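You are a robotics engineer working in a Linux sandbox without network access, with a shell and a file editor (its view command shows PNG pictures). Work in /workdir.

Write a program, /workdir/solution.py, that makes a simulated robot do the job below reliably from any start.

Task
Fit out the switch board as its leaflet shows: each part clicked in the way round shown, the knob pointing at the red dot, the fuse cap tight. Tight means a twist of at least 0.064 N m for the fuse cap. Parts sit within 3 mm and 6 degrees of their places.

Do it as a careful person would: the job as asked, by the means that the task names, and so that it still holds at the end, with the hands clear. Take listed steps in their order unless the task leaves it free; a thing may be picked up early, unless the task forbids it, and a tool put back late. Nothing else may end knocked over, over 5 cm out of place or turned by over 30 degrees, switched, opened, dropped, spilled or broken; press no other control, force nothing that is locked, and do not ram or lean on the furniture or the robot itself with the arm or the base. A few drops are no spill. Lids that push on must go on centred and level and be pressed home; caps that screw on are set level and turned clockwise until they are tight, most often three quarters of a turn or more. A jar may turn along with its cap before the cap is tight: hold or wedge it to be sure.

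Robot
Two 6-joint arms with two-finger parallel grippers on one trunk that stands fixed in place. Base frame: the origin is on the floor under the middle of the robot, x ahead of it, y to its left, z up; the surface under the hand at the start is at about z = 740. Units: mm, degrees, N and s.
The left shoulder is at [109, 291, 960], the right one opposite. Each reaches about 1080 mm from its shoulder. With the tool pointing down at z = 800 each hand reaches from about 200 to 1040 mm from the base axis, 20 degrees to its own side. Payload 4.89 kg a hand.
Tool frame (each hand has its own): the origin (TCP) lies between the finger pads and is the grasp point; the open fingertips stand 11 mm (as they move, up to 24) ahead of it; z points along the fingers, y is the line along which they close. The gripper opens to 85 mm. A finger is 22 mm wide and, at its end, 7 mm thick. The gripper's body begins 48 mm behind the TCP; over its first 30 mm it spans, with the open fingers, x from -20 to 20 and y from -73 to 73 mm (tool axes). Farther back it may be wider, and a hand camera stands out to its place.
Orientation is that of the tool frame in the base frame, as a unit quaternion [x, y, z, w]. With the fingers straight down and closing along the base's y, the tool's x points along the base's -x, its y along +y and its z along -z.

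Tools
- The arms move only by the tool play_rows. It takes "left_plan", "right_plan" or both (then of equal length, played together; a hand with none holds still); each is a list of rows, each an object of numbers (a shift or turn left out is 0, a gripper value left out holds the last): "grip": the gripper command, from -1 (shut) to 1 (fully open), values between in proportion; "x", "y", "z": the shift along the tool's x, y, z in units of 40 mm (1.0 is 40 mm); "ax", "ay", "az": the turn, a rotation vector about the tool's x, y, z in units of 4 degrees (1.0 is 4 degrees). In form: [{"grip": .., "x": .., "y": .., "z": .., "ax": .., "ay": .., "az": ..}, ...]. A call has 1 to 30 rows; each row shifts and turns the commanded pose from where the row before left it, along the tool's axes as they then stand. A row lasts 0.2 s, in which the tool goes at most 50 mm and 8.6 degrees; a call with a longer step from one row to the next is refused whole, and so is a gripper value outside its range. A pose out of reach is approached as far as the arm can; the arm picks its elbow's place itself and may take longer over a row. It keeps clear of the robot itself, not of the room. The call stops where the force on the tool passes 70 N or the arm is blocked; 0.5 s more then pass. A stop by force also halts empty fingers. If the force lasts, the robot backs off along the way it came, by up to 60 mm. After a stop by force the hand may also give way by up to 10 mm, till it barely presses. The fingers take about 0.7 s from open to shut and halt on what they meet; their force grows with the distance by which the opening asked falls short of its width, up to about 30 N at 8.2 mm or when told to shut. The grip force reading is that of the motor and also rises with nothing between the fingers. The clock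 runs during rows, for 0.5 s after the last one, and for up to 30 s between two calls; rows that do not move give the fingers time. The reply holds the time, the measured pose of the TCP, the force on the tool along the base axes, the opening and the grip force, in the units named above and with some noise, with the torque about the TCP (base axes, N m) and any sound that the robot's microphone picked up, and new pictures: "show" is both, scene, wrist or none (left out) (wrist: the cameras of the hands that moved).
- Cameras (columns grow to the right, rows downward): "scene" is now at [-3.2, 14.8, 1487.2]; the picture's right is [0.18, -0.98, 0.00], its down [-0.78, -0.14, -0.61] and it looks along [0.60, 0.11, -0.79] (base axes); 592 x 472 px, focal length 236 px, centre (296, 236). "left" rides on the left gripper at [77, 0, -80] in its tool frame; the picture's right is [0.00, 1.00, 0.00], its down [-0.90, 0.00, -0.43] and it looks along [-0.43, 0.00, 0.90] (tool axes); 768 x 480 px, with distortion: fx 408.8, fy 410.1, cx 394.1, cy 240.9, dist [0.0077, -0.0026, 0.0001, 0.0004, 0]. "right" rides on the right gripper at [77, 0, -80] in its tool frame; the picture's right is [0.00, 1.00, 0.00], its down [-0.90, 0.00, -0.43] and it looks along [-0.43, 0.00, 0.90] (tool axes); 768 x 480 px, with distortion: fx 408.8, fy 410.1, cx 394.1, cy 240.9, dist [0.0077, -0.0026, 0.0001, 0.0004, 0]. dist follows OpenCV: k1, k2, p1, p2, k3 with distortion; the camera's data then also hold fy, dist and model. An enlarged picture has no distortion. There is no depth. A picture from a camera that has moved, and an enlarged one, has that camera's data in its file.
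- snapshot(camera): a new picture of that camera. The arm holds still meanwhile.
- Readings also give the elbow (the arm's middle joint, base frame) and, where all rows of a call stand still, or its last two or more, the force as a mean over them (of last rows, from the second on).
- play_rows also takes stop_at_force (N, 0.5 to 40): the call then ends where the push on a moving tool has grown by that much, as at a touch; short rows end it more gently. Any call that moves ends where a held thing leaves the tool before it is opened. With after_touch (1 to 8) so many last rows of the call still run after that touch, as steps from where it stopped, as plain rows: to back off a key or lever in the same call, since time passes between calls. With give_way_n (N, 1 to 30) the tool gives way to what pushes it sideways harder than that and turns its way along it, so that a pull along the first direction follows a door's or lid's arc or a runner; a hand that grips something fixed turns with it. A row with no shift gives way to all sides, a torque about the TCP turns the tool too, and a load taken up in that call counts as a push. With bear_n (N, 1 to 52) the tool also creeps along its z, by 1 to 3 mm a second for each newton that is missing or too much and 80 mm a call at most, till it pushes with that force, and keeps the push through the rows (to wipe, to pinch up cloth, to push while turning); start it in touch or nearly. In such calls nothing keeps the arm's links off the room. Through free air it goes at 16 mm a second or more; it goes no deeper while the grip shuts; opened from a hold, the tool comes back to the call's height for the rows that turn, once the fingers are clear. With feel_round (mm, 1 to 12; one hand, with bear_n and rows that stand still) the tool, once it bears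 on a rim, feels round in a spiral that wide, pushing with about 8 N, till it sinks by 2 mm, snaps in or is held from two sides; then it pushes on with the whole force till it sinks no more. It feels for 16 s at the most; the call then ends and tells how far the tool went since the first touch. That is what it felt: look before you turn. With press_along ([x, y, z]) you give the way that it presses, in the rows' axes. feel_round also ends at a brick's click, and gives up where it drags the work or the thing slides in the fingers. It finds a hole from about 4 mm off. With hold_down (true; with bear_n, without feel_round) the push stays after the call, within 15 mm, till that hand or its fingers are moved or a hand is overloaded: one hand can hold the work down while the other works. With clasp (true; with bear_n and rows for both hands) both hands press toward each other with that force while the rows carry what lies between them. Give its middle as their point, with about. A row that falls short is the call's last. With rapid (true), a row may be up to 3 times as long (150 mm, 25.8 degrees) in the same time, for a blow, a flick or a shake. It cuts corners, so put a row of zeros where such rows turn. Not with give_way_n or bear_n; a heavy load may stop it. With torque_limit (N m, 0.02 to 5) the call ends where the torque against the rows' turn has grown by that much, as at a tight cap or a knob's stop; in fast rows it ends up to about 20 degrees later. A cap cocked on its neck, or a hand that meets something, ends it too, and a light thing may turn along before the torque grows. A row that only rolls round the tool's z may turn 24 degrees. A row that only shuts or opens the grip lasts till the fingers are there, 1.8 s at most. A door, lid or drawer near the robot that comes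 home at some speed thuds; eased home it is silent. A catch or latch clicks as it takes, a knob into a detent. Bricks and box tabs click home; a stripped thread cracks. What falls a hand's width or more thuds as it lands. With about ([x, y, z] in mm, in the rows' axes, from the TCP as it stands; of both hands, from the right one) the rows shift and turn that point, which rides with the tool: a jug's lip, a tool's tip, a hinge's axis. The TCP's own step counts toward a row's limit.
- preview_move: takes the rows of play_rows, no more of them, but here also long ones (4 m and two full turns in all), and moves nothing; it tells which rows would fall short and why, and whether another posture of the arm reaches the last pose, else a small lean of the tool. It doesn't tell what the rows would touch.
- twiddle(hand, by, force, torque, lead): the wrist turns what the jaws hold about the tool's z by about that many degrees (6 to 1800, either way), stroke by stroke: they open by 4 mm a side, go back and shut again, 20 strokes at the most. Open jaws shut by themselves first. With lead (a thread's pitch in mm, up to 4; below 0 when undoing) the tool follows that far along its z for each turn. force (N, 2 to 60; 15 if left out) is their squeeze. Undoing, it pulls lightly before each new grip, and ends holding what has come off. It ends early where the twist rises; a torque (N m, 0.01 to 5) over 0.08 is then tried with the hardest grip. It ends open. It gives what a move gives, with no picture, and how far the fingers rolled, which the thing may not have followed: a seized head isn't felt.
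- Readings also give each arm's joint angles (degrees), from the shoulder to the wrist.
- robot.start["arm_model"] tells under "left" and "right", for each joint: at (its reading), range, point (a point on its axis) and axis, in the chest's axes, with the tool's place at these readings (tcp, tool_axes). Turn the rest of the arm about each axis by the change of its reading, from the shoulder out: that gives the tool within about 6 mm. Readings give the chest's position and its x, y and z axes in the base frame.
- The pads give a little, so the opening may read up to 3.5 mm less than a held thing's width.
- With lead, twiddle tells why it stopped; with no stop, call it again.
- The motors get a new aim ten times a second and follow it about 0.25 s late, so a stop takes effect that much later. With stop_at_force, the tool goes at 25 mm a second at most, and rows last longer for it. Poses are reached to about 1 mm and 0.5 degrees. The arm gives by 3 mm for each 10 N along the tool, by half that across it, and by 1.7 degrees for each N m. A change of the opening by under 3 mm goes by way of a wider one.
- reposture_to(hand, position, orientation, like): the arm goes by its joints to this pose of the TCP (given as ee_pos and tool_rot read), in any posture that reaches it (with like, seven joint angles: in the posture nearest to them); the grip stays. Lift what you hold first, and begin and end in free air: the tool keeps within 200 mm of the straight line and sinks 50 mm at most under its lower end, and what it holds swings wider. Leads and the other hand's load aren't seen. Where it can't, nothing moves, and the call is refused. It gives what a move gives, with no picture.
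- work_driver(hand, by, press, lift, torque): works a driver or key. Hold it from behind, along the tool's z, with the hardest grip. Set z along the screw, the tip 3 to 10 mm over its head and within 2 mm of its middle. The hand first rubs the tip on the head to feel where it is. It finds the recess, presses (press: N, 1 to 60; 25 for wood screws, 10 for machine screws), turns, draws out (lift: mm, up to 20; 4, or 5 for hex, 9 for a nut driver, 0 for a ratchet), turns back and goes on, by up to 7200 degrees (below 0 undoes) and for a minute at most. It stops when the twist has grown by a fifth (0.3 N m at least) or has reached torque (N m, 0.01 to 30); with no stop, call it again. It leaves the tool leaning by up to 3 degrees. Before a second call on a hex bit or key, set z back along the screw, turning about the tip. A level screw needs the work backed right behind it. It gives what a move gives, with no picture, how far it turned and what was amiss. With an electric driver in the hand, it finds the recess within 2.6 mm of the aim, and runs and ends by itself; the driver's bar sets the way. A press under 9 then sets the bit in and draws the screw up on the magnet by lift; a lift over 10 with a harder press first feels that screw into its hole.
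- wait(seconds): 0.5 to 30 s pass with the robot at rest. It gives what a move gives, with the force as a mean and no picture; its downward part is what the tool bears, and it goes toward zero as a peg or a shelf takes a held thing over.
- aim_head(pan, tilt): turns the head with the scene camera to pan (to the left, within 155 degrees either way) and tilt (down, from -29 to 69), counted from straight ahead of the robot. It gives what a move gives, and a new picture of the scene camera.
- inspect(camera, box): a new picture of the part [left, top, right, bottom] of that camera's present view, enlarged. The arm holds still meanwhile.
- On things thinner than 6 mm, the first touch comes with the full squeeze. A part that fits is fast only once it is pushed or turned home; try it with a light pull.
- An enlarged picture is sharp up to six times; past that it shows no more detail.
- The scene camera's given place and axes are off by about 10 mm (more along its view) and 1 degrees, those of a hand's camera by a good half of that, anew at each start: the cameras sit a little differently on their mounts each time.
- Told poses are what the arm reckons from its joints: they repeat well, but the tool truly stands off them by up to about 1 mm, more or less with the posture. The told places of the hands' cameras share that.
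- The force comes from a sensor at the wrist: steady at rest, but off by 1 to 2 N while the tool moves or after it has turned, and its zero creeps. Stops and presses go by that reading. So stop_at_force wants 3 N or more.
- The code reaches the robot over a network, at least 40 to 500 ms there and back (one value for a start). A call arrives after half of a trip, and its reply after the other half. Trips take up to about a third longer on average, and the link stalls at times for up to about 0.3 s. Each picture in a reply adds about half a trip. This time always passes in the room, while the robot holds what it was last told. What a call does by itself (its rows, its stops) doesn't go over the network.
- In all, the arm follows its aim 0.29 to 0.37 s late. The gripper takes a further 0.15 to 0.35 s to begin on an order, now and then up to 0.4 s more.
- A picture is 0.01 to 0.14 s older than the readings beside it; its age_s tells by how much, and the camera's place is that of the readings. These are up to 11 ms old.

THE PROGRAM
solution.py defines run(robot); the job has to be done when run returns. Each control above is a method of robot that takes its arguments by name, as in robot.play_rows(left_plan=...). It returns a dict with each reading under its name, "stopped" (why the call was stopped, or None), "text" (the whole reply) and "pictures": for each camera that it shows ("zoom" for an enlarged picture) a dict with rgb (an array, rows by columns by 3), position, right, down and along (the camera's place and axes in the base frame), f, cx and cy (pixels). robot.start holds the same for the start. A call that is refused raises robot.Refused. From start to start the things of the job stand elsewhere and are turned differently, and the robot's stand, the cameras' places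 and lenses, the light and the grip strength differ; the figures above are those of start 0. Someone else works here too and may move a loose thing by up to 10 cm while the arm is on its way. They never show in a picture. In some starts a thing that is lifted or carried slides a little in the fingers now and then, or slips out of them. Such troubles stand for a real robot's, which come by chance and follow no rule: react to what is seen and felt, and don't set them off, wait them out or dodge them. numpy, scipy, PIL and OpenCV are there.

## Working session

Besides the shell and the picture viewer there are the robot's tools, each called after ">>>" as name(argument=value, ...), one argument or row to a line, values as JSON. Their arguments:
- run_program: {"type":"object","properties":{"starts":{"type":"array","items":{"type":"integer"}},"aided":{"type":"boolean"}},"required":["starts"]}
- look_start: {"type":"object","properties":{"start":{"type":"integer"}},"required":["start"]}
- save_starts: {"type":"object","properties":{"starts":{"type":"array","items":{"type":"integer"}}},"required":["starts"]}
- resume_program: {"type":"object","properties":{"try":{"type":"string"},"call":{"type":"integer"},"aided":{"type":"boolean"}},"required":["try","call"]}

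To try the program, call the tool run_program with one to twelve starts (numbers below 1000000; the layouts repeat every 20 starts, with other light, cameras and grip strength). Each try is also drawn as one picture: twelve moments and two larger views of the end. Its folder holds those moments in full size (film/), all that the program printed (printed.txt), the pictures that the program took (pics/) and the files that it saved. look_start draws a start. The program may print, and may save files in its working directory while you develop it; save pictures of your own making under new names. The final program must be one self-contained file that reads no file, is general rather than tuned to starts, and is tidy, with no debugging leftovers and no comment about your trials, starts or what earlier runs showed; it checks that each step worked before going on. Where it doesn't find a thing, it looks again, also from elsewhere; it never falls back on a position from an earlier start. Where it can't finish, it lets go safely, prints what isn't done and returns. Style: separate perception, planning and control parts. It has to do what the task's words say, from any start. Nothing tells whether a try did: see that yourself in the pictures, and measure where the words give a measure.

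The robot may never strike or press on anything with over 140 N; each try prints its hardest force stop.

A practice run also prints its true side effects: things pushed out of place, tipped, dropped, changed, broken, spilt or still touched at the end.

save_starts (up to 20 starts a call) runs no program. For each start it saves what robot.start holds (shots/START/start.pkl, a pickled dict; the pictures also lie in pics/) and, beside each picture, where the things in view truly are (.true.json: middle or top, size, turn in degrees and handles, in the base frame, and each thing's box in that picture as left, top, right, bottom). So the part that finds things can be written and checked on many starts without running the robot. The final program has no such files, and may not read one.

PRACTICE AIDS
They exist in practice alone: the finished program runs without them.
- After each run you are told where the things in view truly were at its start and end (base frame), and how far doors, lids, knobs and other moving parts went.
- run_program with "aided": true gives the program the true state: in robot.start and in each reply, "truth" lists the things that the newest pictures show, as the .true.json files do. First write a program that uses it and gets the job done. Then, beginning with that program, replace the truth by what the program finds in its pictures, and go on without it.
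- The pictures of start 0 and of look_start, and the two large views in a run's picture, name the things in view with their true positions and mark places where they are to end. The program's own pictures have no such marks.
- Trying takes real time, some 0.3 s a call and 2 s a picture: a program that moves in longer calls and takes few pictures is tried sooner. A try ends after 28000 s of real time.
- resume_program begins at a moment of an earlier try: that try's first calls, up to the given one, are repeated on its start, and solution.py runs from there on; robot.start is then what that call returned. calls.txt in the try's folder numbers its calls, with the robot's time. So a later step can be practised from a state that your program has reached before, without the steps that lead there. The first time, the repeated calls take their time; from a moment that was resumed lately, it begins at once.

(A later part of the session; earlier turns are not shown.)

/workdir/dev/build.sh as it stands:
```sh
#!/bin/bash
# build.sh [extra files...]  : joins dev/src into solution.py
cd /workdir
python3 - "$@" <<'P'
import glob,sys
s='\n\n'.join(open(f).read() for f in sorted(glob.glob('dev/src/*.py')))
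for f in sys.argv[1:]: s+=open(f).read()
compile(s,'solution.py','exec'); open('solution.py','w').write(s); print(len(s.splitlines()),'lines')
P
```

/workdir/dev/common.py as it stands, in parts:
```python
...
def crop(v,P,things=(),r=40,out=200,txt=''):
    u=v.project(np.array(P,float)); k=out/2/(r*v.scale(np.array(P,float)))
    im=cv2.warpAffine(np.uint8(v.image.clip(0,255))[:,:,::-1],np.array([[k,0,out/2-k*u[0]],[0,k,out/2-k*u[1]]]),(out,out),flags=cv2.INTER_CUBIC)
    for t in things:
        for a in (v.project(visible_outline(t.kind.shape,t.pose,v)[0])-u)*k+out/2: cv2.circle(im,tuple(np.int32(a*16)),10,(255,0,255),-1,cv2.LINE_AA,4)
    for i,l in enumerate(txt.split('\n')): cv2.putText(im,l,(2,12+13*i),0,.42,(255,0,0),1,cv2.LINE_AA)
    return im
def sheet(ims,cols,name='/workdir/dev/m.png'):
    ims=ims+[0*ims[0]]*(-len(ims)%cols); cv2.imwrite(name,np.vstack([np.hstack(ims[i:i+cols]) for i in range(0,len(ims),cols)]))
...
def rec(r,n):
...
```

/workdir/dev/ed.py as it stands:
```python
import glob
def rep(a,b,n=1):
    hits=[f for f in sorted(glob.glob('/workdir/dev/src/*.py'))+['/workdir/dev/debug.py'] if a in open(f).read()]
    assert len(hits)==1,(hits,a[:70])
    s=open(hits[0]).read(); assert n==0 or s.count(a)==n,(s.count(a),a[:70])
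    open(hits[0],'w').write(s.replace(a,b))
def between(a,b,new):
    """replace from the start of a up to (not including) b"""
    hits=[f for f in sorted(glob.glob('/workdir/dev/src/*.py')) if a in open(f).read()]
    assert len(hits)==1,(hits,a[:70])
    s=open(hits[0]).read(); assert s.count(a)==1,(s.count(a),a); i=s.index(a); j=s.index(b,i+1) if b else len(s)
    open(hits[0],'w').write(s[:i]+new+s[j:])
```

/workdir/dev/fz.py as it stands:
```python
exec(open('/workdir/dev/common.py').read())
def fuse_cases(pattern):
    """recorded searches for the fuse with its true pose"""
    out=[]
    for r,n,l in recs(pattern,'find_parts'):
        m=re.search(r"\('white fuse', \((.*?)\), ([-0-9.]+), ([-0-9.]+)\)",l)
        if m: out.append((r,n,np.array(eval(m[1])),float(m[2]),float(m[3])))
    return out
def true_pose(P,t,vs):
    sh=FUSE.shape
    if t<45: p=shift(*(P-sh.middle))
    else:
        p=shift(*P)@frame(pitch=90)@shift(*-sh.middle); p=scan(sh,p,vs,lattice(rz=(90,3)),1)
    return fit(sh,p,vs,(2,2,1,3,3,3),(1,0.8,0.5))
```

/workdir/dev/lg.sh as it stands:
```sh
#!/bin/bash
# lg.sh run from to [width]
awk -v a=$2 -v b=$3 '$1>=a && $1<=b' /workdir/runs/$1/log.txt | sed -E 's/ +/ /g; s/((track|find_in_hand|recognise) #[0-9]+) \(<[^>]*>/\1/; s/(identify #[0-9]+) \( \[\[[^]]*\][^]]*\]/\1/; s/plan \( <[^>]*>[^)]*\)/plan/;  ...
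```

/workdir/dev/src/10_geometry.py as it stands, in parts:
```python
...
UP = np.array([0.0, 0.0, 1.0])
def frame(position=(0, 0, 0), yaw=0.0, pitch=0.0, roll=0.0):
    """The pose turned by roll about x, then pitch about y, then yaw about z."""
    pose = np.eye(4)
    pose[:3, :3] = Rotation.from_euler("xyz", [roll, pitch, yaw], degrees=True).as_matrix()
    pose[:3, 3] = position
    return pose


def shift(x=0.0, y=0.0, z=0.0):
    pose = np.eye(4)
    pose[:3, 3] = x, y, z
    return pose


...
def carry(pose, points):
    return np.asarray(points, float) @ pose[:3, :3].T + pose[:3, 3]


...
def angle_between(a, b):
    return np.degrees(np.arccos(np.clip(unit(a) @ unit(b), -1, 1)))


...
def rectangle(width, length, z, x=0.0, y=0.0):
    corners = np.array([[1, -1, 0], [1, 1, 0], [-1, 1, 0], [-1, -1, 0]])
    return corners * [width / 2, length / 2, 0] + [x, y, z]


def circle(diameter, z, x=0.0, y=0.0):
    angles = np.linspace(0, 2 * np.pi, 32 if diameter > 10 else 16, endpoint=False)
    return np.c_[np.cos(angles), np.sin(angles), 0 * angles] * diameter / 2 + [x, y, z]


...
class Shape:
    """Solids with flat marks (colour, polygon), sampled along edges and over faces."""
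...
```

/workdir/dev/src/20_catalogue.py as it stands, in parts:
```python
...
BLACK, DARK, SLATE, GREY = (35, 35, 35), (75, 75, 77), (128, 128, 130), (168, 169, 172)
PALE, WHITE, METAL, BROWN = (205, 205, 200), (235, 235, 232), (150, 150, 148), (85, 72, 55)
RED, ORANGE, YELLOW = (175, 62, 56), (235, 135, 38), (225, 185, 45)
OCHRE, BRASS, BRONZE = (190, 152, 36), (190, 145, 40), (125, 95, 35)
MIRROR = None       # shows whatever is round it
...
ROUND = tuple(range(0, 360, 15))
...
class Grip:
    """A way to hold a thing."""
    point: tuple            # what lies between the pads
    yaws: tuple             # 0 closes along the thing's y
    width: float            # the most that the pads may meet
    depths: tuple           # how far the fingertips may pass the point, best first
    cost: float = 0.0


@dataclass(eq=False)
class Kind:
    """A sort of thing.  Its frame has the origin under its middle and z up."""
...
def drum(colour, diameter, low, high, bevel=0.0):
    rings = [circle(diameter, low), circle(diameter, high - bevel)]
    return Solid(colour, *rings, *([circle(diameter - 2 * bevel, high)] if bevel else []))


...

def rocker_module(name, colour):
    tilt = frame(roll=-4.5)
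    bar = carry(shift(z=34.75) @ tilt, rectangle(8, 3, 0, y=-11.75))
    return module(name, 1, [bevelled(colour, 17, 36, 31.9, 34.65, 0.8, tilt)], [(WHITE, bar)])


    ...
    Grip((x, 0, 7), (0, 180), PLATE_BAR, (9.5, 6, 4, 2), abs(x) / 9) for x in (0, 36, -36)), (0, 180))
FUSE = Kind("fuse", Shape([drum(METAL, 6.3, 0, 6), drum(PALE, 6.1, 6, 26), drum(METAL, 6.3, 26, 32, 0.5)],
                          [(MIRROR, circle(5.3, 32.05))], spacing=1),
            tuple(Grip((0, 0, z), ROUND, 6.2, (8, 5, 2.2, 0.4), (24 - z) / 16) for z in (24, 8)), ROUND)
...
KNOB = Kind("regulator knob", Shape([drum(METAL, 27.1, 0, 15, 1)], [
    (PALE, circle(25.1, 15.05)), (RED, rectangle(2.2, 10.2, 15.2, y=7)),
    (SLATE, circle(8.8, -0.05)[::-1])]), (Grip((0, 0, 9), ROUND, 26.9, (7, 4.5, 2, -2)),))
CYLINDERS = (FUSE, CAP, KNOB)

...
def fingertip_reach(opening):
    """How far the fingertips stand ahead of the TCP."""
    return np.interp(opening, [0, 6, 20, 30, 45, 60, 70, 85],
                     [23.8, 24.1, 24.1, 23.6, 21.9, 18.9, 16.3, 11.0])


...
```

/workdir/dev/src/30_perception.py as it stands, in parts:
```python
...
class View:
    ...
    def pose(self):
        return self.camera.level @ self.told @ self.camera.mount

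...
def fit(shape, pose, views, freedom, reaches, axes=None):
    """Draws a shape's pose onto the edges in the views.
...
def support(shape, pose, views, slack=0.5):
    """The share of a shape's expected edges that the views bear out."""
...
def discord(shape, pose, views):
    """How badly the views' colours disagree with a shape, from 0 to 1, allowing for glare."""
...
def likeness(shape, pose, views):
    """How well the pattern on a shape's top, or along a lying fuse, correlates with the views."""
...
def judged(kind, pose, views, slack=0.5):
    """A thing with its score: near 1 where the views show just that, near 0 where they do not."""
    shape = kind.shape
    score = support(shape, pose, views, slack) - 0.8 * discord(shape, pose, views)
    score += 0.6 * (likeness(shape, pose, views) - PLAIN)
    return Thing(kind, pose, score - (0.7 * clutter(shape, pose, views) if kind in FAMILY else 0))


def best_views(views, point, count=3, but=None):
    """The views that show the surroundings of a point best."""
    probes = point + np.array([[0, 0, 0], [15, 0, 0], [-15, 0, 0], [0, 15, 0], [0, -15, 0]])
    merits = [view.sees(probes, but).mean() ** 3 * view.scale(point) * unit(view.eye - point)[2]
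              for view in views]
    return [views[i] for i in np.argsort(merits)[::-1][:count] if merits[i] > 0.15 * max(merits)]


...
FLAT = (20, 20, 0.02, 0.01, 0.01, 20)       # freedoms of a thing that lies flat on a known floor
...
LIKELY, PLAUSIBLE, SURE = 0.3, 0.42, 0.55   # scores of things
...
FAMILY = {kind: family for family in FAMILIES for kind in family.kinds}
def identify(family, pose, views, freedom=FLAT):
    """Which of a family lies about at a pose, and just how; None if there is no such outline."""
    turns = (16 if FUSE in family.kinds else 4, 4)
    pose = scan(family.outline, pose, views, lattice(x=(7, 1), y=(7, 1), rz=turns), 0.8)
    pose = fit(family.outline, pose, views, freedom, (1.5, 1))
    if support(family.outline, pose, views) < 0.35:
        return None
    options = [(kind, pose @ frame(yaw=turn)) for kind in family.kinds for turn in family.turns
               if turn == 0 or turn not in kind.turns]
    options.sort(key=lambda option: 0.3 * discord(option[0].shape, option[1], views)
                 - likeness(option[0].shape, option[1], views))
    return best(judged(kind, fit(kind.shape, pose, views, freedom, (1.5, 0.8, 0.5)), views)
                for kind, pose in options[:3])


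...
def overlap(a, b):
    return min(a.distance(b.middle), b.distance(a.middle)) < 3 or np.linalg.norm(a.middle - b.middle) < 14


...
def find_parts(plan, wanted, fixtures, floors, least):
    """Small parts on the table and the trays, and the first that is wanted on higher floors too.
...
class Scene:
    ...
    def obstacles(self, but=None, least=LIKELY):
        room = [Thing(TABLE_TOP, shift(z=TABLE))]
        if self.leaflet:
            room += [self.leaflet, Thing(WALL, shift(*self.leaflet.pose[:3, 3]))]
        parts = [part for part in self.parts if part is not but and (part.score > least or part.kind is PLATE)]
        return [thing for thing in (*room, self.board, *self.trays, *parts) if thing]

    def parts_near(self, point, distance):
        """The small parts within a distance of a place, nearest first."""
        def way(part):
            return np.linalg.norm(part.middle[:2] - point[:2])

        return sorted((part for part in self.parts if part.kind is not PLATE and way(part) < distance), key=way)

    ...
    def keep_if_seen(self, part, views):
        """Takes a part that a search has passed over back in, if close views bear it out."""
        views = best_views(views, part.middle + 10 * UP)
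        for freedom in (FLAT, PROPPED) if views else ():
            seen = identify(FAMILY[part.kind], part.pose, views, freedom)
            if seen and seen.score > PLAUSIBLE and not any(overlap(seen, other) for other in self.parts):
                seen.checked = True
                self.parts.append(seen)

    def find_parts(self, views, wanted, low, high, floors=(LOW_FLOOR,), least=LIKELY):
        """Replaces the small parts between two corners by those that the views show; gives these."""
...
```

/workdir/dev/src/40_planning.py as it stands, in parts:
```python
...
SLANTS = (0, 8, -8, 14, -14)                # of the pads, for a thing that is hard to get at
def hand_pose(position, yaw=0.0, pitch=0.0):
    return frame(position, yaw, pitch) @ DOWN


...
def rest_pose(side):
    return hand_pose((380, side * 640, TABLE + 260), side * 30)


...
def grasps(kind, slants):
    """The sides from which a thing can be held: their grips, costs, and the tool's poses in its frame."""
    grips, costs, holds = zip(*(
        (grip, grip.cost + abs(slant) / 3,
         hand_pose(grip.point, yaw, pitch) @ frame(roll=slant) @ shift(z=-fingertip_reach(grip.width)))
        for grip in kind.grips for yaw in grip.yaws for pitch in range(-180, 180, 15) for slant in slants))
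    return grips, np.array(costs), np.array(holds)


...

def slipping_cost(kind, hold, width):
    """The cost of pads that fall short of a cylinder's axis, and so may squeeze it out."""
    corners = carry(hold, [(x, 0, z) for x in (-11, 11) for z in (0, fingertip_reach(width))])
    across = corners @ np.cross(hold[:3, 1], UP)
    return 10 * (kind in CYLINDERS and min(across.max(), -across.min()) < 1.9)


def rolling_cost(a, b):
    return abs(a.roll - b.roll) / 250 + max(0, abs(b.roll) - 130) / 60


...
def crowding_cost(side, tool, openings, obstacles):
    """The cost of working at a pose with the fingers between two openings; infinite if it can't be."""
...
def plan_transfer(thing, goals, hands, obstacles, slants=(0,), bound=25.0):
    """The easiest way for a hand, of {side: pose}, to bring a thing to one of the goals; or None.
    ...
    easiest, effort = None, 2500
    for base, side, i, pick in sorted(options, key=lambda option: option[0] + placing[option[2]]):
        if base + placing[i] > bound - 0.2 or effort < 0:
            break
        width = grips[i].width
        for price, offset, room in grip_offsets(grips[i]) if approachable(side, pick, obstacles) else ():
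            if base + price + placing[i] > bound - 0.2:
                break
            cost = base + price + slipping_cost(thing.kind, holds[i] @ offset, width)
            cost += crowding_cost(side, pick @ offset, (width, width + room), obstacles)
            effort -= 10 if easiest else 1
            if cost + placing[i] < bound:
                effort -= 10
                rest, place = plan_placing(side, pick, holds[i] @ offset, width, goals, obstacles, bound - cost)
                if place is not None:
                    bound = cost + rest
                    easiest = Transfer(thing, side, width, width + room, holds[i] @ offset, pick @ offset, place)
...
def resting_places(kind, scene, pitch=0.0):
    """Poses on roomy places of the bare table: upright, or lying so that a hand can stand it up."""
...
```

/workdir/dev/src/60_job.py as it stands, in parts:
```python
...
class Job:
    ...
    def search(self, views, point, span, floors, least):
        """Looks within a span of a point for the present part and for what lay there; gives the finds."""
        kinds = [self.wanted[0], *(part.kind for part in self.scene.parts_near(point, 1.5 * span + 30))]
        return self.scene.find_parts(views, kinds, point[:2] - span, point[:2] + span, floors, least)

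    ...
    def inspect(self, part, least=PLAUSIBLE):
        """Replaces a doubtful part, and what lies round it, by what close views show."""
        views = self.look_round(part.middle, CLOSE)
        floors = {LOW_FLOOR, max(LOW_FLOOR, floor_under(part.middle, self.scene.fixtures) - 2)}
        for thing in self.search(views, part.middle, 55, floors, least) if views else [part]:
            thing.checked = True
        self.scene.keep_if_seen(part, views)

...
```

```bash
cd /workdir && cat > dev/t63.py <<'E'
exec(open('/workdir/dev/fz.py').read())
ims=[]
for r,n,P,k in [('040_start46',67,(516,123,743),FUSE),('040_start50',61,(654,-273,747),FUSE),('040_start54',84,(667,-194,743),FUSE),('040_start52',118,(678,-80,754),KNOB)]:
    a=rec(r,n); sc,views=a[:2]; P=np.array(P,float)
    for v in views: v.covers=sc.fixtures
    vs=best_views(views,P+10*UP); part=sc.parts_near(P,10)[0]
    t=judged(k,part.pose,vs); t2=judged(k,fit(k.shape,part.pose,vs,FLAT,(1,.6,.5)),vs); i=identify(FAMILY[k],part.pose,vs)
    for x in (t,t2,i): print(r,n,x.middle-P,'%.2f'%x.score,'sup %.2f like %.2f disc %.2f'%(support(k.shape,x.pose,vs),likeness(k.shape,x.pose,vs),discord(k.shape,x.pose,vs)))
    vs=(vs*2)[:3]
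    ims+=[crop(v,P,[],r=30) for v in vs]+[crop(v,P,[i],r=30) for v in vs]
sheet(ims,6)
E
python3 dev/t63.py; sed -n 150,330p dev/src/30_perception.py
```

```text
040_start46 67 [ 0.21 -0.27  0.15] 0.41 sup 0.50 like 0.69 disc 0.20
040_start46 67 [-0.43  0.18  0.15] 0.61 sup 0.70 like 0.68 disc 0.18
040_start46 67 [-2.29  1.33  0.15] 0.18 sup 0.70 like 0.21 disc 0.29
040_start50 61 [-0.89  0.07  0.15] 0.11 sup 0.52 like 0.46 disc 0.27
040_start50 61 [-0.31 -0.1   0.15] 0.27 sup 0.60 like 0.55 disc 0.25
040_start50 61 [-1.9  -1.26  0.15] 0.14 sup 0.62 like 0.29 disc 0.27
040_start54 84 [ 0.44 -0.52  0.15] 0.48 sup 0.61 like 0.65 disc 0.21
040_start54 84 [ 0.34 -0.78  0.15] 0.51 sup 0.66 like 0.65 disc 0.24
040_start54 84 [ 0.33 -0.57  0.15] 0.55 sup 0.66 like 0.70 disc 0.21
040_start52 118 [-0.57  0.55 -0.45] 0.33 sup 0.66 like 0.50 disc 0.30
040_start52 118 [-0.12  0.49 -0.45] 0.37 sup 0.70 like 0.50 disc 0.30
040_start52 118 [-0.01  0.44 -0.45] 0.40 sup 0.70 like 0.50 disc 0.30
    """
    axes = shift(*carry(pose, shape.middle)) if axes is None else axes
    local, step = inverse(axes) @ pose, np.zeros(6)
    stiffness = np.diag(1 / np.square(freedom))
    for reach in reaches:
        rows, gaps, weights, blurs = [], [], [], []
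        for view in views:
            points, tangents, lengths = visible_outline(shape, pose, view)
            if len(points) < 8:
                continue
            pixels, normals, strengths = match_edges(view, points, tangents, reach)
            across = unit(np.cross(tangents, points - view.eye))
            base = view.project(points)
            gain = ((view.project(points + across) - base) * normals).sum(1)
            gaps.append(((pixels - base) * normals).sum(1) / np.where(np.abs(gain) < 0.05, 1, gain))
            across = across @ axes[:3, :3]
            levers = carry(inverse(axes), points) - step[:3]
            rows.append(np.c_[across, np.radians(np.cross(levers, across))])
            blur = max(0.12, 0.4 / view.scale(points.mean(0)))
            weights.append(strengths * lengths / 10 / blur ** 2)
            blurs.append(np.full(len(points), max(blur, reach / 4)))
        if not rows:
            break
        rows, gaps, weights, blurs = map(np.concatenate, (rows, gaps, weights, blurs))
        change = np.zeros(6)
        for slack in (3, 1.5, 1, 1):
            weighted = rows.T * weights / (1 + ((gaps - rows @ change) / (slack * blurs)) ** 2)
            change = np.linalg.solve(weighted @ rows + stiffness, weighted @ gaps - stiffness @ step)
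        step += change
        pose = axes @ motion(step) @ local
    return pose


def scan(shape, pose, views, steps, tolerance, axes=None):
    """The pose, of those that lie `steps` off the given one, that has most edges under it."""
    axes = shift(*carry(pose, shape.middle)) if axes is None else axes
    moves = np.tile(np.eye(4), (len(steps), 1, 1))
    moves[:, :3, :3] = Rotation.from_rotvec(steps[:, 3:], degrees=True).as_matrix()
    moves[:, :3, 3] = steps[:, :3]
    moves = axes @ moves @ inverse(axes)
    merit = -1e-6 * np.abs(steps).sum(1)
    for view in views:
        points, tangents, lengths = visible_outline(shape, pose, view)
        if len(points) < 8:
            continue
        every = slice(None, None, len(points) // 100 + 1)
        edges = ridges(splat(*view.edgels, view.size), max(1.0, tolerance * view.scale(points.mean(0))))
        for batch in np.array_split(np.arange(len(steps)), len(steps) // 2000 + 1):
            turns = moves[batch, :3, :3].transpose(0, 2, 1)
            moved = points[every] @ turns + moves[batch, None, :3, 3]
            pixels = view.project(moved)
            directions = doubled(view.project(moved + tangents[every] @ turns) - pixels)
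            merit[batch] += (sample(edges, pixels) * directions).sum(2) @ lengths[every] * every.step
    return moves[merit.argmax()] @ pose


def lattice(**spans):
    """All steps (x, y, z, rx, ry, rz) within the spans, each given as (limit, stride)."""
    ranges = [spans.get(name, (0, 1)) for name in ("x", "y", "z", "rx", "ry", "rz")]
    grids = [np.arange(-(limit // stride), limit // stride + 1) * stride for limit, stride in ranges]
    return np.stack(np.meshgrid(*grids), -1).reshape(-1, 6).astype(float)


def support(shape, pose, views, slack=0.5):
    """The share of a shape's expected edges that the views bear out."""
    found, expected = 0.0, 10.0
    for view in views:
        points, tangents, lengths = visible_outline(shape, pose, view)
        if len(points) >= 8:
            pixels, _, strengths = match_edges(view, points, tangents, slack)
            gaps = np.linalg.norm(pixels - view.project(points), axis=1)
            width = max(1.0, slack * view.scale(points.mean(0)))
            found += (lengths * strengths / (1 + (gaps / width) ** 4)).sum()
            expected += lengths.sum()
    return found / expected


def clutter(shape, pose, views):
    """The length of the clear edges seen on a shape where it has none, for each mm of its own."""
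    stray, own = 0.0, 10.0
    for view in views:
        spots = view.project(carry(pose, shape.spots[visible_spots(shape, pose, view)]))
        if len(spots) < 8:
            continue
        sight = carry(inverse(pose), view.eye) - shape.points
        facing = np.maximum((sight * shape.left).sum(1), (sight * shape.right).sum(1)) > 0
        points, steps = shape.points[facing], shape.tangents[facing] * shape.lengths[facing, None] / 3
        edges = view.project(carry(pose, np.vstack([points - steps, points, points + steps])))
        pixels, _, strengths = view.edgels
        pixels = pixels[(strengths > 0.75) & ((pixels > edges.min(0)) & (pixels < edges.max(0))).all(1)]
        scale = view.scale(carry(pose, shape.middle))
        to_edge, to_spot = (cKDTree(known).query(pixels)[0] / scale for known in (edges, spots))
        stray += ((to_edge > max(1, 2 / scale)) & (to_spot < 2.2)).sum() / scale
        own += visible_outline(shape, pose, view)[2].sum()
    return stray / own


def tint(colours):
    """Lightness and two chroma values, scaled so that 1 is a clear difference."""
    level = colours.mean(-1)
    return np.stack([np.log(level + 20) / 0.4,
                     (colours[..., 0] - colours[..., 1]) / (level + 40) / 0.25,
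                     (colours[..., 1] - colours[..., 2]) / (level + 40) / 0.3], -1)


def visible_spots(shape, pose, view):
    index = shape.surface(carry(inverse(pose), view.eye))
    return index[view.sees(carry(pose, shape.spots[index]), but=shape)]


def rarity(labels):
    """Weights, 1 in all, that let small patches count beside large ones."""
    _, group, counts = np.unique(labels, return_inverse=True, return_counts=True)
    weights = np.maximum(counts[group], 6) ** -0.6
    return weights / weights.sum()


def discord(shape, pose, views):
    """How badly the views' colours disagree with a shape, from 0 to 1, allowing for glare."""
    costs = []
    for view in views:
        index = visible_spots(shape, pose, view)
        if len(index) < 8:
            continue
        upward = np.clip(shape.spot_normals[index] @ pose[2, :3], 0, 1)
        colours = shape.spot_colours[index]
        weights = rarity(colours @ [1, 2, 4] + 0.5 * (upward > 0.7))
        glares = np.array([0, 0.12, 0.25, 0.4])
        lit = colours * (0.62 + 0.38 * upward[:, None])
        expected = lit + (255 - lit) * (glares[:, None] * (upward > 0.7))[..., None]
        gaps = tint(view.colours(carry(pose, shape.spots[index]))) - tint(expected)
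        gaps[..., 0] -= np.clip(np.median(gaps[..., 0], axis=1, keepdims=True), -1.3, 0.6)
        squares = (gaps ** 2).sum(-1)
        costs.append(((squares / (1 + squares)) @ weights + 0.1 * glares).min())
    return np.mean(costs) if costs else 1.0


PLAIN = 0.5     # the likeness of a top that has no pattern, or is not seen


def likeness(shape, pose, views):
    """How well the pattern on a shape's top, or along a lying fuse, correlates with the views."""
    top = shape.spot_normals @ pose[2, :3] > 0.5 if shape is FUSE.shape else shape.spot_normals[:, 2] > 0.9
    values = []
    for view in views:
        index = visible_spots(shape, pose, view)
        index = index[top[index]]
        colours = shape.spot_colours[index]
        if len(index) >= 8 and np.ptp(colours, axis=0).any():
            weights = rarity(colours @ [1, 2, 4])
            expected, seen = (tints - weights @ tints for tints in (
                tint(0.8 * colours + 30), tint(view.colours(carry(pose, shape.spots[index])))))
            values.append(weights @ (expected * seen).sum(1) / np.sqrt(
                weights @ (expected ** 2).sum(1) * (weights @ (seen ** 2).sum(1) + 0.03)))
    return np.mean(values) if values else PLAIN


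def best(things):
    return max(filter(None, things), key=lambda thing: thing.score, default=None)


def judged(kind, pose, views, slack=0.5):
    """A thing with its score: near 1 where the views show just that, near 0 where they do not."""
    shape = kind.shape
    score = support(shape, pose, views, slack) - 0.8 * discord(shape, pose, views)
    score += 0.6 * (likeness(shape, pose, views) - PLAIN)
    return Thing(kind, pose, score - (0.7 * clutter(shape, pose, views) if kind in FAMILY else 0))


def best_views(views, point, count=3, but=None):
    """The views that show the surroundings of a point best."""
    probes = point + np.array([[0, 0, 0], [15, 0, 0], [-15, 0, 0], [0, 15, 0], [0, -15, 0]])
    merits = [view.sees(probes, but).mean() ** 3 * view.scale(point) * unit(view.eye - point)[2]
              for view in views]
    return [views[i] for i in np.argsort(merits)[::-1][:count] if merits[i] > 0.15 * max(merits)]


class Plan:
    """A part of the table as several views show it from above, level by level."""

    def __init__(self, views, low, high, cell):
```

View /workdir/dev/m.png

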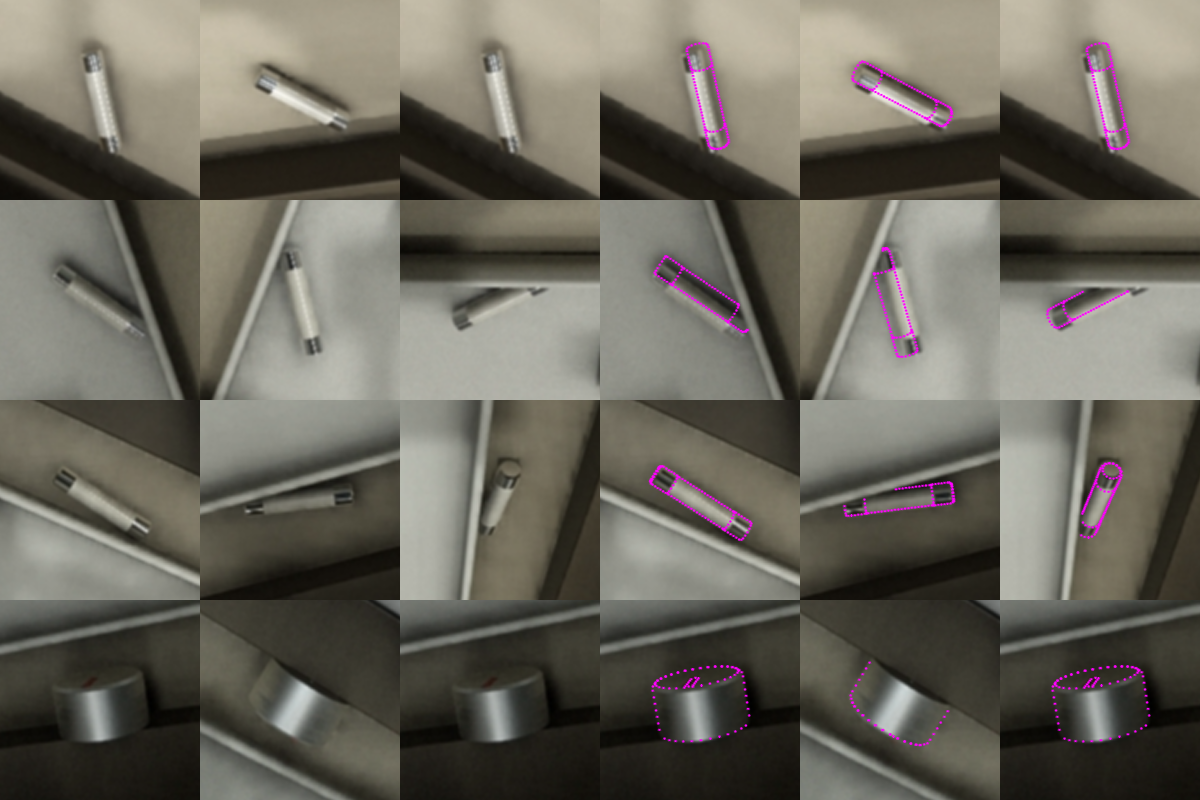

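```bash
cd /workdir && cp -r dev/src dev/src_040 && python3 - <<'E'
exec(open('dev/ed.py').read())
rep('''    options.sort(key=lambda option: 0.3''','''    if FUSE in family.kinds and abs(pose[2, 2]) < 0.5:      # its shadow may have drawn the outline aside
        options += [(FUSE, shift(*np.cross(pose[:3, 2], aside * UP)) @ pose) for aside in (2.5, -2.5)]
    options.sort(key=lambda option: 0.3''')
rep('''        views = best_views(views, part.middle + 10 * UP)
        for freedom''','''        views, least = best_views(views, part.middle + 10 * UP), LIKELY if part.score > SURE else PLAUSIBLE
        for freedom''')
rep("if seen and seen.score > PLAUSIBLE and not any(overlap(seen, other)","if seen and seen.score > least and not any(overlap(seen, other)")
rep('''    cost: float = 0.0
''','''    cost: float = 0.0
    roll: float = 0.0       # 90 closes along its z
''')
rep('''def rocker_module(name, colour):''','''def cylinder(name, shape, grips, turns=ROUND):
    """A round part; one that lies against something can also be taken by its ends."""
    ends = Grip(shape.middle, (0, 180), shape.height, grips[0].depths, cost=5, roll=90)
    return Kind(name, shape, (*grips, ends), turns)


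def rocker_module(name, colour):''')
between('FUSE = Kind("fuse"','CYLINDERS =','''FUSE = cylinder("fuse", Shape([drum(METAL, 6.3, 0, 6), drum(PALE, 6.1, 6, 26), drum(METAL, 6.3, 26, 32, 0.5)],
                              [(MIRROR, circle(5.3, 32.05))], spacing=1),
                [Grip((0, 0, z), ROUND, 6.2, (8, 5, 2.2, 0.4), (24 - z) / 16) for z in (24, 8)])
CAP = cylinder("fuse cap", Shape([drum(OCHRE, 19.15, 0, 18, 1)], [
    (OCHRE, circle(17.15, 18.05)), (BRONZE, circle(12.6, -0.05)[::-1])]),
    [Grip((0, 0, 10), ROUND, 18.6, (7.5, 5, 2, -1.5))])
KNOB = cylinder("regulator knob", Shape([drum(METAL, 27.1, 0, 15, 1)], [
    (PALE, circle(25.1, 15.05)), (RED, rectangle(2.2, 10.2, 15.2, y=7)), (SLATE, circle(8.8, -0.05)[::-1])]),
    [Grip((0, 0, 9), ROUND, 26.9, (7, 4.5, 2, -2))], turns=(0,))
''')
rep('''         hand_pose(grip.point, yaw, pitch) @ frame(roll=slant) @ shift(z=-fingertip_reach(grip.width)))
''','''         frame(grip.point, roll=grip.roll) @ hand_pose((0, 0, 0), yaw, pitch) @ frame(roll=slant)
         @ shift(z=-fingertip_reach(grip.width)))
''')
between('def slipping_cost','def rolling_cost','''def slipping_cost(grip, hold):
    """The cost of pads that fall short of a cylinder's axis, and so may squeeze it out."""
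    corners = carry(hold, [(x, 0, z) for x in (-11, 11) for z in (0, fingertip_reach(grip.width))])
    across = corners @ np.cross(hold[:3, 1], UP)
    return 10 * (grip.yaws is ROUND and min(across.max(), -across.min()) < 1.9)


''')
rep("slipping_cost(thing.kind, holds[i] @ offset, width)","slipping_cost(grips[i], holds[i] @ offset)")
E
grep -n "def frame" -A8 dev/src/10_geometry.py; grep -n "self.middle\b\|self.height" dev/src/10_geometry.py
cat > dev/t64.py <<'E'
exec(open('/workdir/dev/fz.py').read())
import multiprocessing as mp
hands={s:rest_pose(s) for s in (1,-1)}
def DT(T):
    if not T: return None
    return f's{T.side} lean {angle_between(T.pick[:3,2],-UP):.0f}/{angle_between(T.place[:3,2],-UP):.0f} w{T.width} o{T.opening} tip {carry(T.hold,(0,0,24.1)).round(1)}'
def one(c):
    r,n,P,k=c
    a=rec(r,n); sc,views=a[:2]; P=np.array(P,float); part=sc.parts_near(P,10)
    sc.find_parts(*a[1:])
    if part: sc.keep_if_seen(part[0],views)
    f=sc.parts_near(P,10)
    if not f: return r,n,None
    f=f[0]; t0=time.process_time()
    return r,n,f.middle-P,round(f.score,2),[DT(plan_transfer(f,resting_places(k,sc,p),hands,sc.obstacles(f),SLANTS)) for p in (0,88)],'%.0f'%(time.process_time()-t0)
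if __name__=='__main__':
  with mp.Pool(2) as p:
    for x in p.imap(one,[('040_start46',67,(516,123,743),FUSE),('040_start50',57,(654,-273,747),FUSE),('040_start50',61,(654,-273,747),FUSE),('040_start54',84,(667,-194,743),FUSE),('040_start52',118,(678,-80,754),KNOB),('039_start47',72,(630,-22,743),FUSE),('038_start42',75,(605,-129,753),CAP),('039_start46',61,(613,86,812),FUSE),('039_start50',45,(686,-198,747),FUSE)]): print(*x)
E
python3 dev/t64.py
```

```text
27:def frame(position=(0, 0, 0), yaw=0.0, pitch=0.0, roll=0.0):
28-    """The pose turned by roll about x, then pitch about y, then yaw about z."""
29-    pose = np.eye(4)
30-    pose[:3, :3] = Rotation.from_euler("xyz", [roll, pitch, yaw], degrees=True).as_matrix()
31-    pose[:3, 3] = position
32-    return pose
33-
34-
35-def shift(x=0.0, y=0.0, z=0.0):
154:        self.middle = (self.corners.min(0) + self.corners.max(0)) / 2
155:        self.height = self.corners[:, 2].max()
156:        self.radius = np.linalg.norm(self.corners - self.middle, axis=1).max()
040_start46 67 [-0.43  0.27  0.15] 0.59 [None, 's1 lean 0/2 w6.2 o18.2 tip [2.2 0.  8. ]'] 10
040_start50 57 [2.33 1.64 0.15] 0.41 [None, None] 11
040_start50 61 None
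040_start54 84 [ 0.34 -0.56  0.15] 0.52 [None, None] 23
040_start52 118 [-0.01  0.44 -0.45] 0.4 ['s-1 lean 45/45 w26.9 o38.9 tip [-0.3  1.1 10.2]', 's-1 lean 5/2 w26.9 o38.9 tip [ 1.9 -7.1 13. ]'] 3
039_start47 72 [-0.46  0.79  0.15] 0.66 [None, 's-1 lean 0/2 w6.2 o12.2 tip [2.2 0.  8. ]'] 15
038_start42 75 [-1.13 -0.3   0.57] 0.44 [None, 's-1 lean 0/2 w18.6 o24.6 tip [-1.5  0.  10. ]'] 12
039_start46 61 [-0.63  0.68  0.22] 0.63 [None, 's1 lean 2/2 w6.2 o18.2 tip [2.2 0.  8. ]'] 16
039_start50 45 [-0.22 -0.01  0.15] 0.45 ['s-1 lean 45/45 w6.2 o18.2 tip [-5.4  0.  18.1]', 's-1 lean 0/2 w6.2 o18.2 tip [ 2.2  0.  24. ]'] 1
```

```bash
cd /workdir && sed -e 's/^def one(c):/for k in CYLINDERS: k.grips=(Grip(k.grips[0].point,k.grips[0].yaws,k.grips[0].width,k.grips[0].depths,100),k.grips[-1])\ndef one(c):/' dev/t64.py > dev/t65.py && python3 dev/t65.py
```

```text
040_start46 67 [-0.43  0.27  0.15] 0.59 [None, None] 11
040_start50 57 [2.33 1.64 0.15] 0.41 [None, None] 5
040_start50 61 None
040_start54 84 [ 0.34 -0.56  0.15] 0.52 [None, None] 14
040_start52 118 [-0.01  0.44 -0.45] 0.4 [None, None] 17
039_start47 72 [-0.46  0.79  0.15] 0.66 [None, 's-1 lean 0/2 w32.0 o44.0 tip [ 1.1  0.  16. ]'] 1
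038_start42 75 [-1.13 -0.3   0.57] 0.44 [None, 's-1 lean 0/2 w18.0 o30.0 tip [7.5 0.  9. ]'] 1
039_start46 61 [-0.63  0.68  0.22] 0.63 [None, 's1 lean 17/2 w32.0 o44.0 tip [ 1.1 -0.3 16. ]'] 2
039_start50 45 [-0.22 -0.01  0.15] 0.45 [None, None] 6
```

```bash
cd /workdir && python3 - <<'E'
exec(open('dev/ed.py').read())
between('def slipping_cost','def rolling_cost','''def slippery(grip, hold):
    """Whether the pads fall short of a cylinder's axis, and so would squeeze it out."""
    corners = carry(hold, [(x, 0, z) for x in (-11, 11) for z in (0, fingertip_reach(grip.width))])
    across = corners @ np.cross(hold[:3, 1], UP)
    return grip.yaws is ROUND and min(across.max(), -across.min()) < 1.9


''')
rep('''            cost = base + price + slipping_cost(grips[i], holds[i] @ offset)
            cost += crowding_cost(side, pick @ offset, (width, width + room), obstacles)
''','''            if slippery(grips[i], holds[i] @ offset):
                continue
            cost = base + price + crowding_cost(side, pick @ offset, (width, width + room), obstacles)
''')
E
python3 dev/t64.py; cat dev/drops2.py | tail -22
```

```text
040_start46 67 [-0.43  0.27  0.15] 0.59 [None, 's1 lean 0/2 w6.2 o18.2 tip [2.2 0.  8. ]'] 9
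040_start50 57 [2.33 1.64 0.15] 0.41 [None, None] 12
040_start50 61 None
040_start54 84 [ 0.34 -0.56  0.15] 0.52 [None, None] 23
040_start52 118 [-0.01  0.44 -0.45] 0.4 ['s-1 lean 45/45 w26.9 o38.9 tip [-0.3  1.1 10.2]', 's-1 lean 5/2 w26.9 o38.9 tip [ 1.9 -7.1 13. ]'] 3
039_start47 72 [-0.46  0.79  0.15] 0.66 [None, 's-1 lean 0/2 w6.2 o12.2 tip [2.2 0.  8. ]'] 15
038_start42 75 [-1.13 -0.3   0.57] 0.44 [None, 's-1 lean 0/2 w18.0 o30.0 tip [7.5 0.  9. ]'] 14
039_start46 61 [-0.63  0.68  0.22] 0.63 [None, 's1 lean 2/2 w6.2 o18.2 tip [2.2 0.  8. ]'] 16
039_start50 45 [-0.22 -0.01  0.15] 0.45 ['s-1 lean 45/45 w6.2 o18.2 tip [-5.4  0.  18.1]', 's-1 lean 0/2 w6.2 o18.2 tip [ 2.2  0.  24. ]'] 1
    return _play(s,rows,**o)
Arm.play=_play2
_set_in=Job.set_in
def _set_in2(s,*a):
    _D['armed']=True
    try: return _set_in(s,*a)
    finally: _D['armed']=False
Job.set_in=_set_in2
def _persist2(s,action,*a,attempts):
    setback=None; _D['left']=attempts
    while _D['left']>0:
        _D['left']-=1
        try:
            if setback: s.recover(setback)
            return action(*a)
        except Setback as e:
            setback=e
            if 'to be found' in str(e): _D['left']-=3
    _log('SETBACK GAVE UP',setback)
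    if s.done<11: raise setback
    s.free_hand(s.busy)
Job.persist=_persist2
```

```bash
cd /workdir && f(){ dev/lg.sh $1 $2 $3 400 | grep -v "track\|confirm_board\|find_board\|recover\|fit_part\|find_in_seat" | sed -E "s/\(v[0-9 v]*\) \([0-9. ]*\)\)//; s/regulator //g" | cut -c1-200; }; f 040_start42 735 851 | grep -v identify | tail -26
```

```text
737 find_parts #164 -> () TRUE {('knob', (585.0, -91.0, 753.0), -158.0, 90)} cpu32.1
744 find_parts #166 -> () TRUE {('knob', (585.0, -91.0, 753.0), -158.0, 90)} cpu73.0
765 find_parts #167 -> (<knob [679.5 -21.1 822.5] y0.3 t90.0 s0.45>) TRUE {('knob', (585.0, -91.0, 753.0), -158.0, 90)} cpu86.7
765 >> inspect ( <knob [679.5 -21.1 822.5] y0.3 t90.0 s0.45> 0.30)
771 find_parts #168 -> (<knob [638.6 -17.4 822.6] y1.8 t90.0 s0.30>) TRUE {('knob', (585.0, -91.0, 753.0), -158.0, 90)} cpu37.8
771 plan -> (T(knob s1 w26.9 o38.9 [[663.8 -13.1 842.5] y-178.2 t31.5] [[435.1 -39. 765.3] y-90.0 t60.0]) False) cpu8.5
774 recognise #171 v227) -> None chkNone 
774 SETBACK the knob is not where it was seen [646.1 -17.2 822.6]
780 find_parts #173 -> (<knob [581.9 -85.1 753.5] y-71.4 t90.0 s0.56>) TRUE {('knob', (585.0, -91.0, 753.0), -158.0, 90)} cpu13.7
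780 >> inspect ( <knob [581.9 -85.1 753.5] y-71.4 t90.0 s0.56> 0.42)
785 find_parts #174 -> () TRUE {('knob', (585.0, -91.0, 753.0), -158.0, 90)} cpu11.4
806 find_parts #177 -> (<knob [678.8 -23.3 822.5] y-170.9 t90.0 s0.42> <knob [633.7 -18.4 822.5] y2.3 t90.0 s0.30>) TRUE {('knob', (585.0, -91.0, 753.0), -158.0, 90)} cpu74.6
806 >> inspect ( <knob [678.8 -23.3 822.5] y-170.9 t90.0 s0.42> 0.30)
812 find_parts #178 -> () TRUE {('knob', (585.0, -91.0, 753.0), -158.0, 90)} cpu31.6
812 SETBACK no knob is to be found
818 find_parts #182 -> (<knob [581.5 -84.6 753.6] y-249.4 t90.0 s0.49> <knob [613.9 -15.7 822.6] y1.9 t90.0 s0.44> <knob [655.8 -14.5 822.5] y-177.6 t90.0 s0.40> <knob [636.7 -14.6 823.6] y-177.1 t90.
818 >> inspect ( <knob [613.9 -15.7 822.6] y1.9 t90.0 s0.44> 0.42)
824 find_parts #183 -> () TRUE {('knob', (585.0, -91.0, 753.0), -158.0, 90)} cpu31.5
824 >> inspect ( <knob [581.5 -84.6 753.6] y-249.4 t90.0 s0.49> 0.42)
829 find_parts #186 -> () TRUE {('knob', (585.0, -91.0, 753.0), -158.0, 90)} cpu11.2
850 find_parts #189 -> (<knob [969.6 267.8 748.1] y89.7 t97.4 s0.64> <knob [587.3 -98.6 753.6] y-245.0 t90.0 s0.43>) TRUE {('knob', (585.0, -91.0, 753.0), -158.0, 90)} cpu107.8
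850 >> inspect ( <knob [969.6 267.8 748.1] y89.7 t97.4 s0.64> 0.30)
850 SETBACK the fingers cannot get at the knob [969.5 275.2 747.1]
850 SETBACK GAVE UP the fingers cannot get at the knob
851 END 14 11 0 cpu 1136
```

```bash
cd /workdir && python3 - <<'E'
exec(open('dev/ed.py').read())
rep('''        for thing in self.search(views, part.middle, 55, floors, least) if views else [part]:
            thing.checked = True
''','''        for thing in (part, *(self.search(views, part.middle, 55, floors, least) if views else ())):
            thing.checked = True
''')
E
sed -i "s/    if s.done<11: raise setback/    print('PRACTICE HARNESS SKIPS STEP',s.done,setback)\n    if s.done<11: raise setback/" dev/drops2.py; dev/build.sh dev/debug.py dev/drops2.py
```

```text
2369 lines
```

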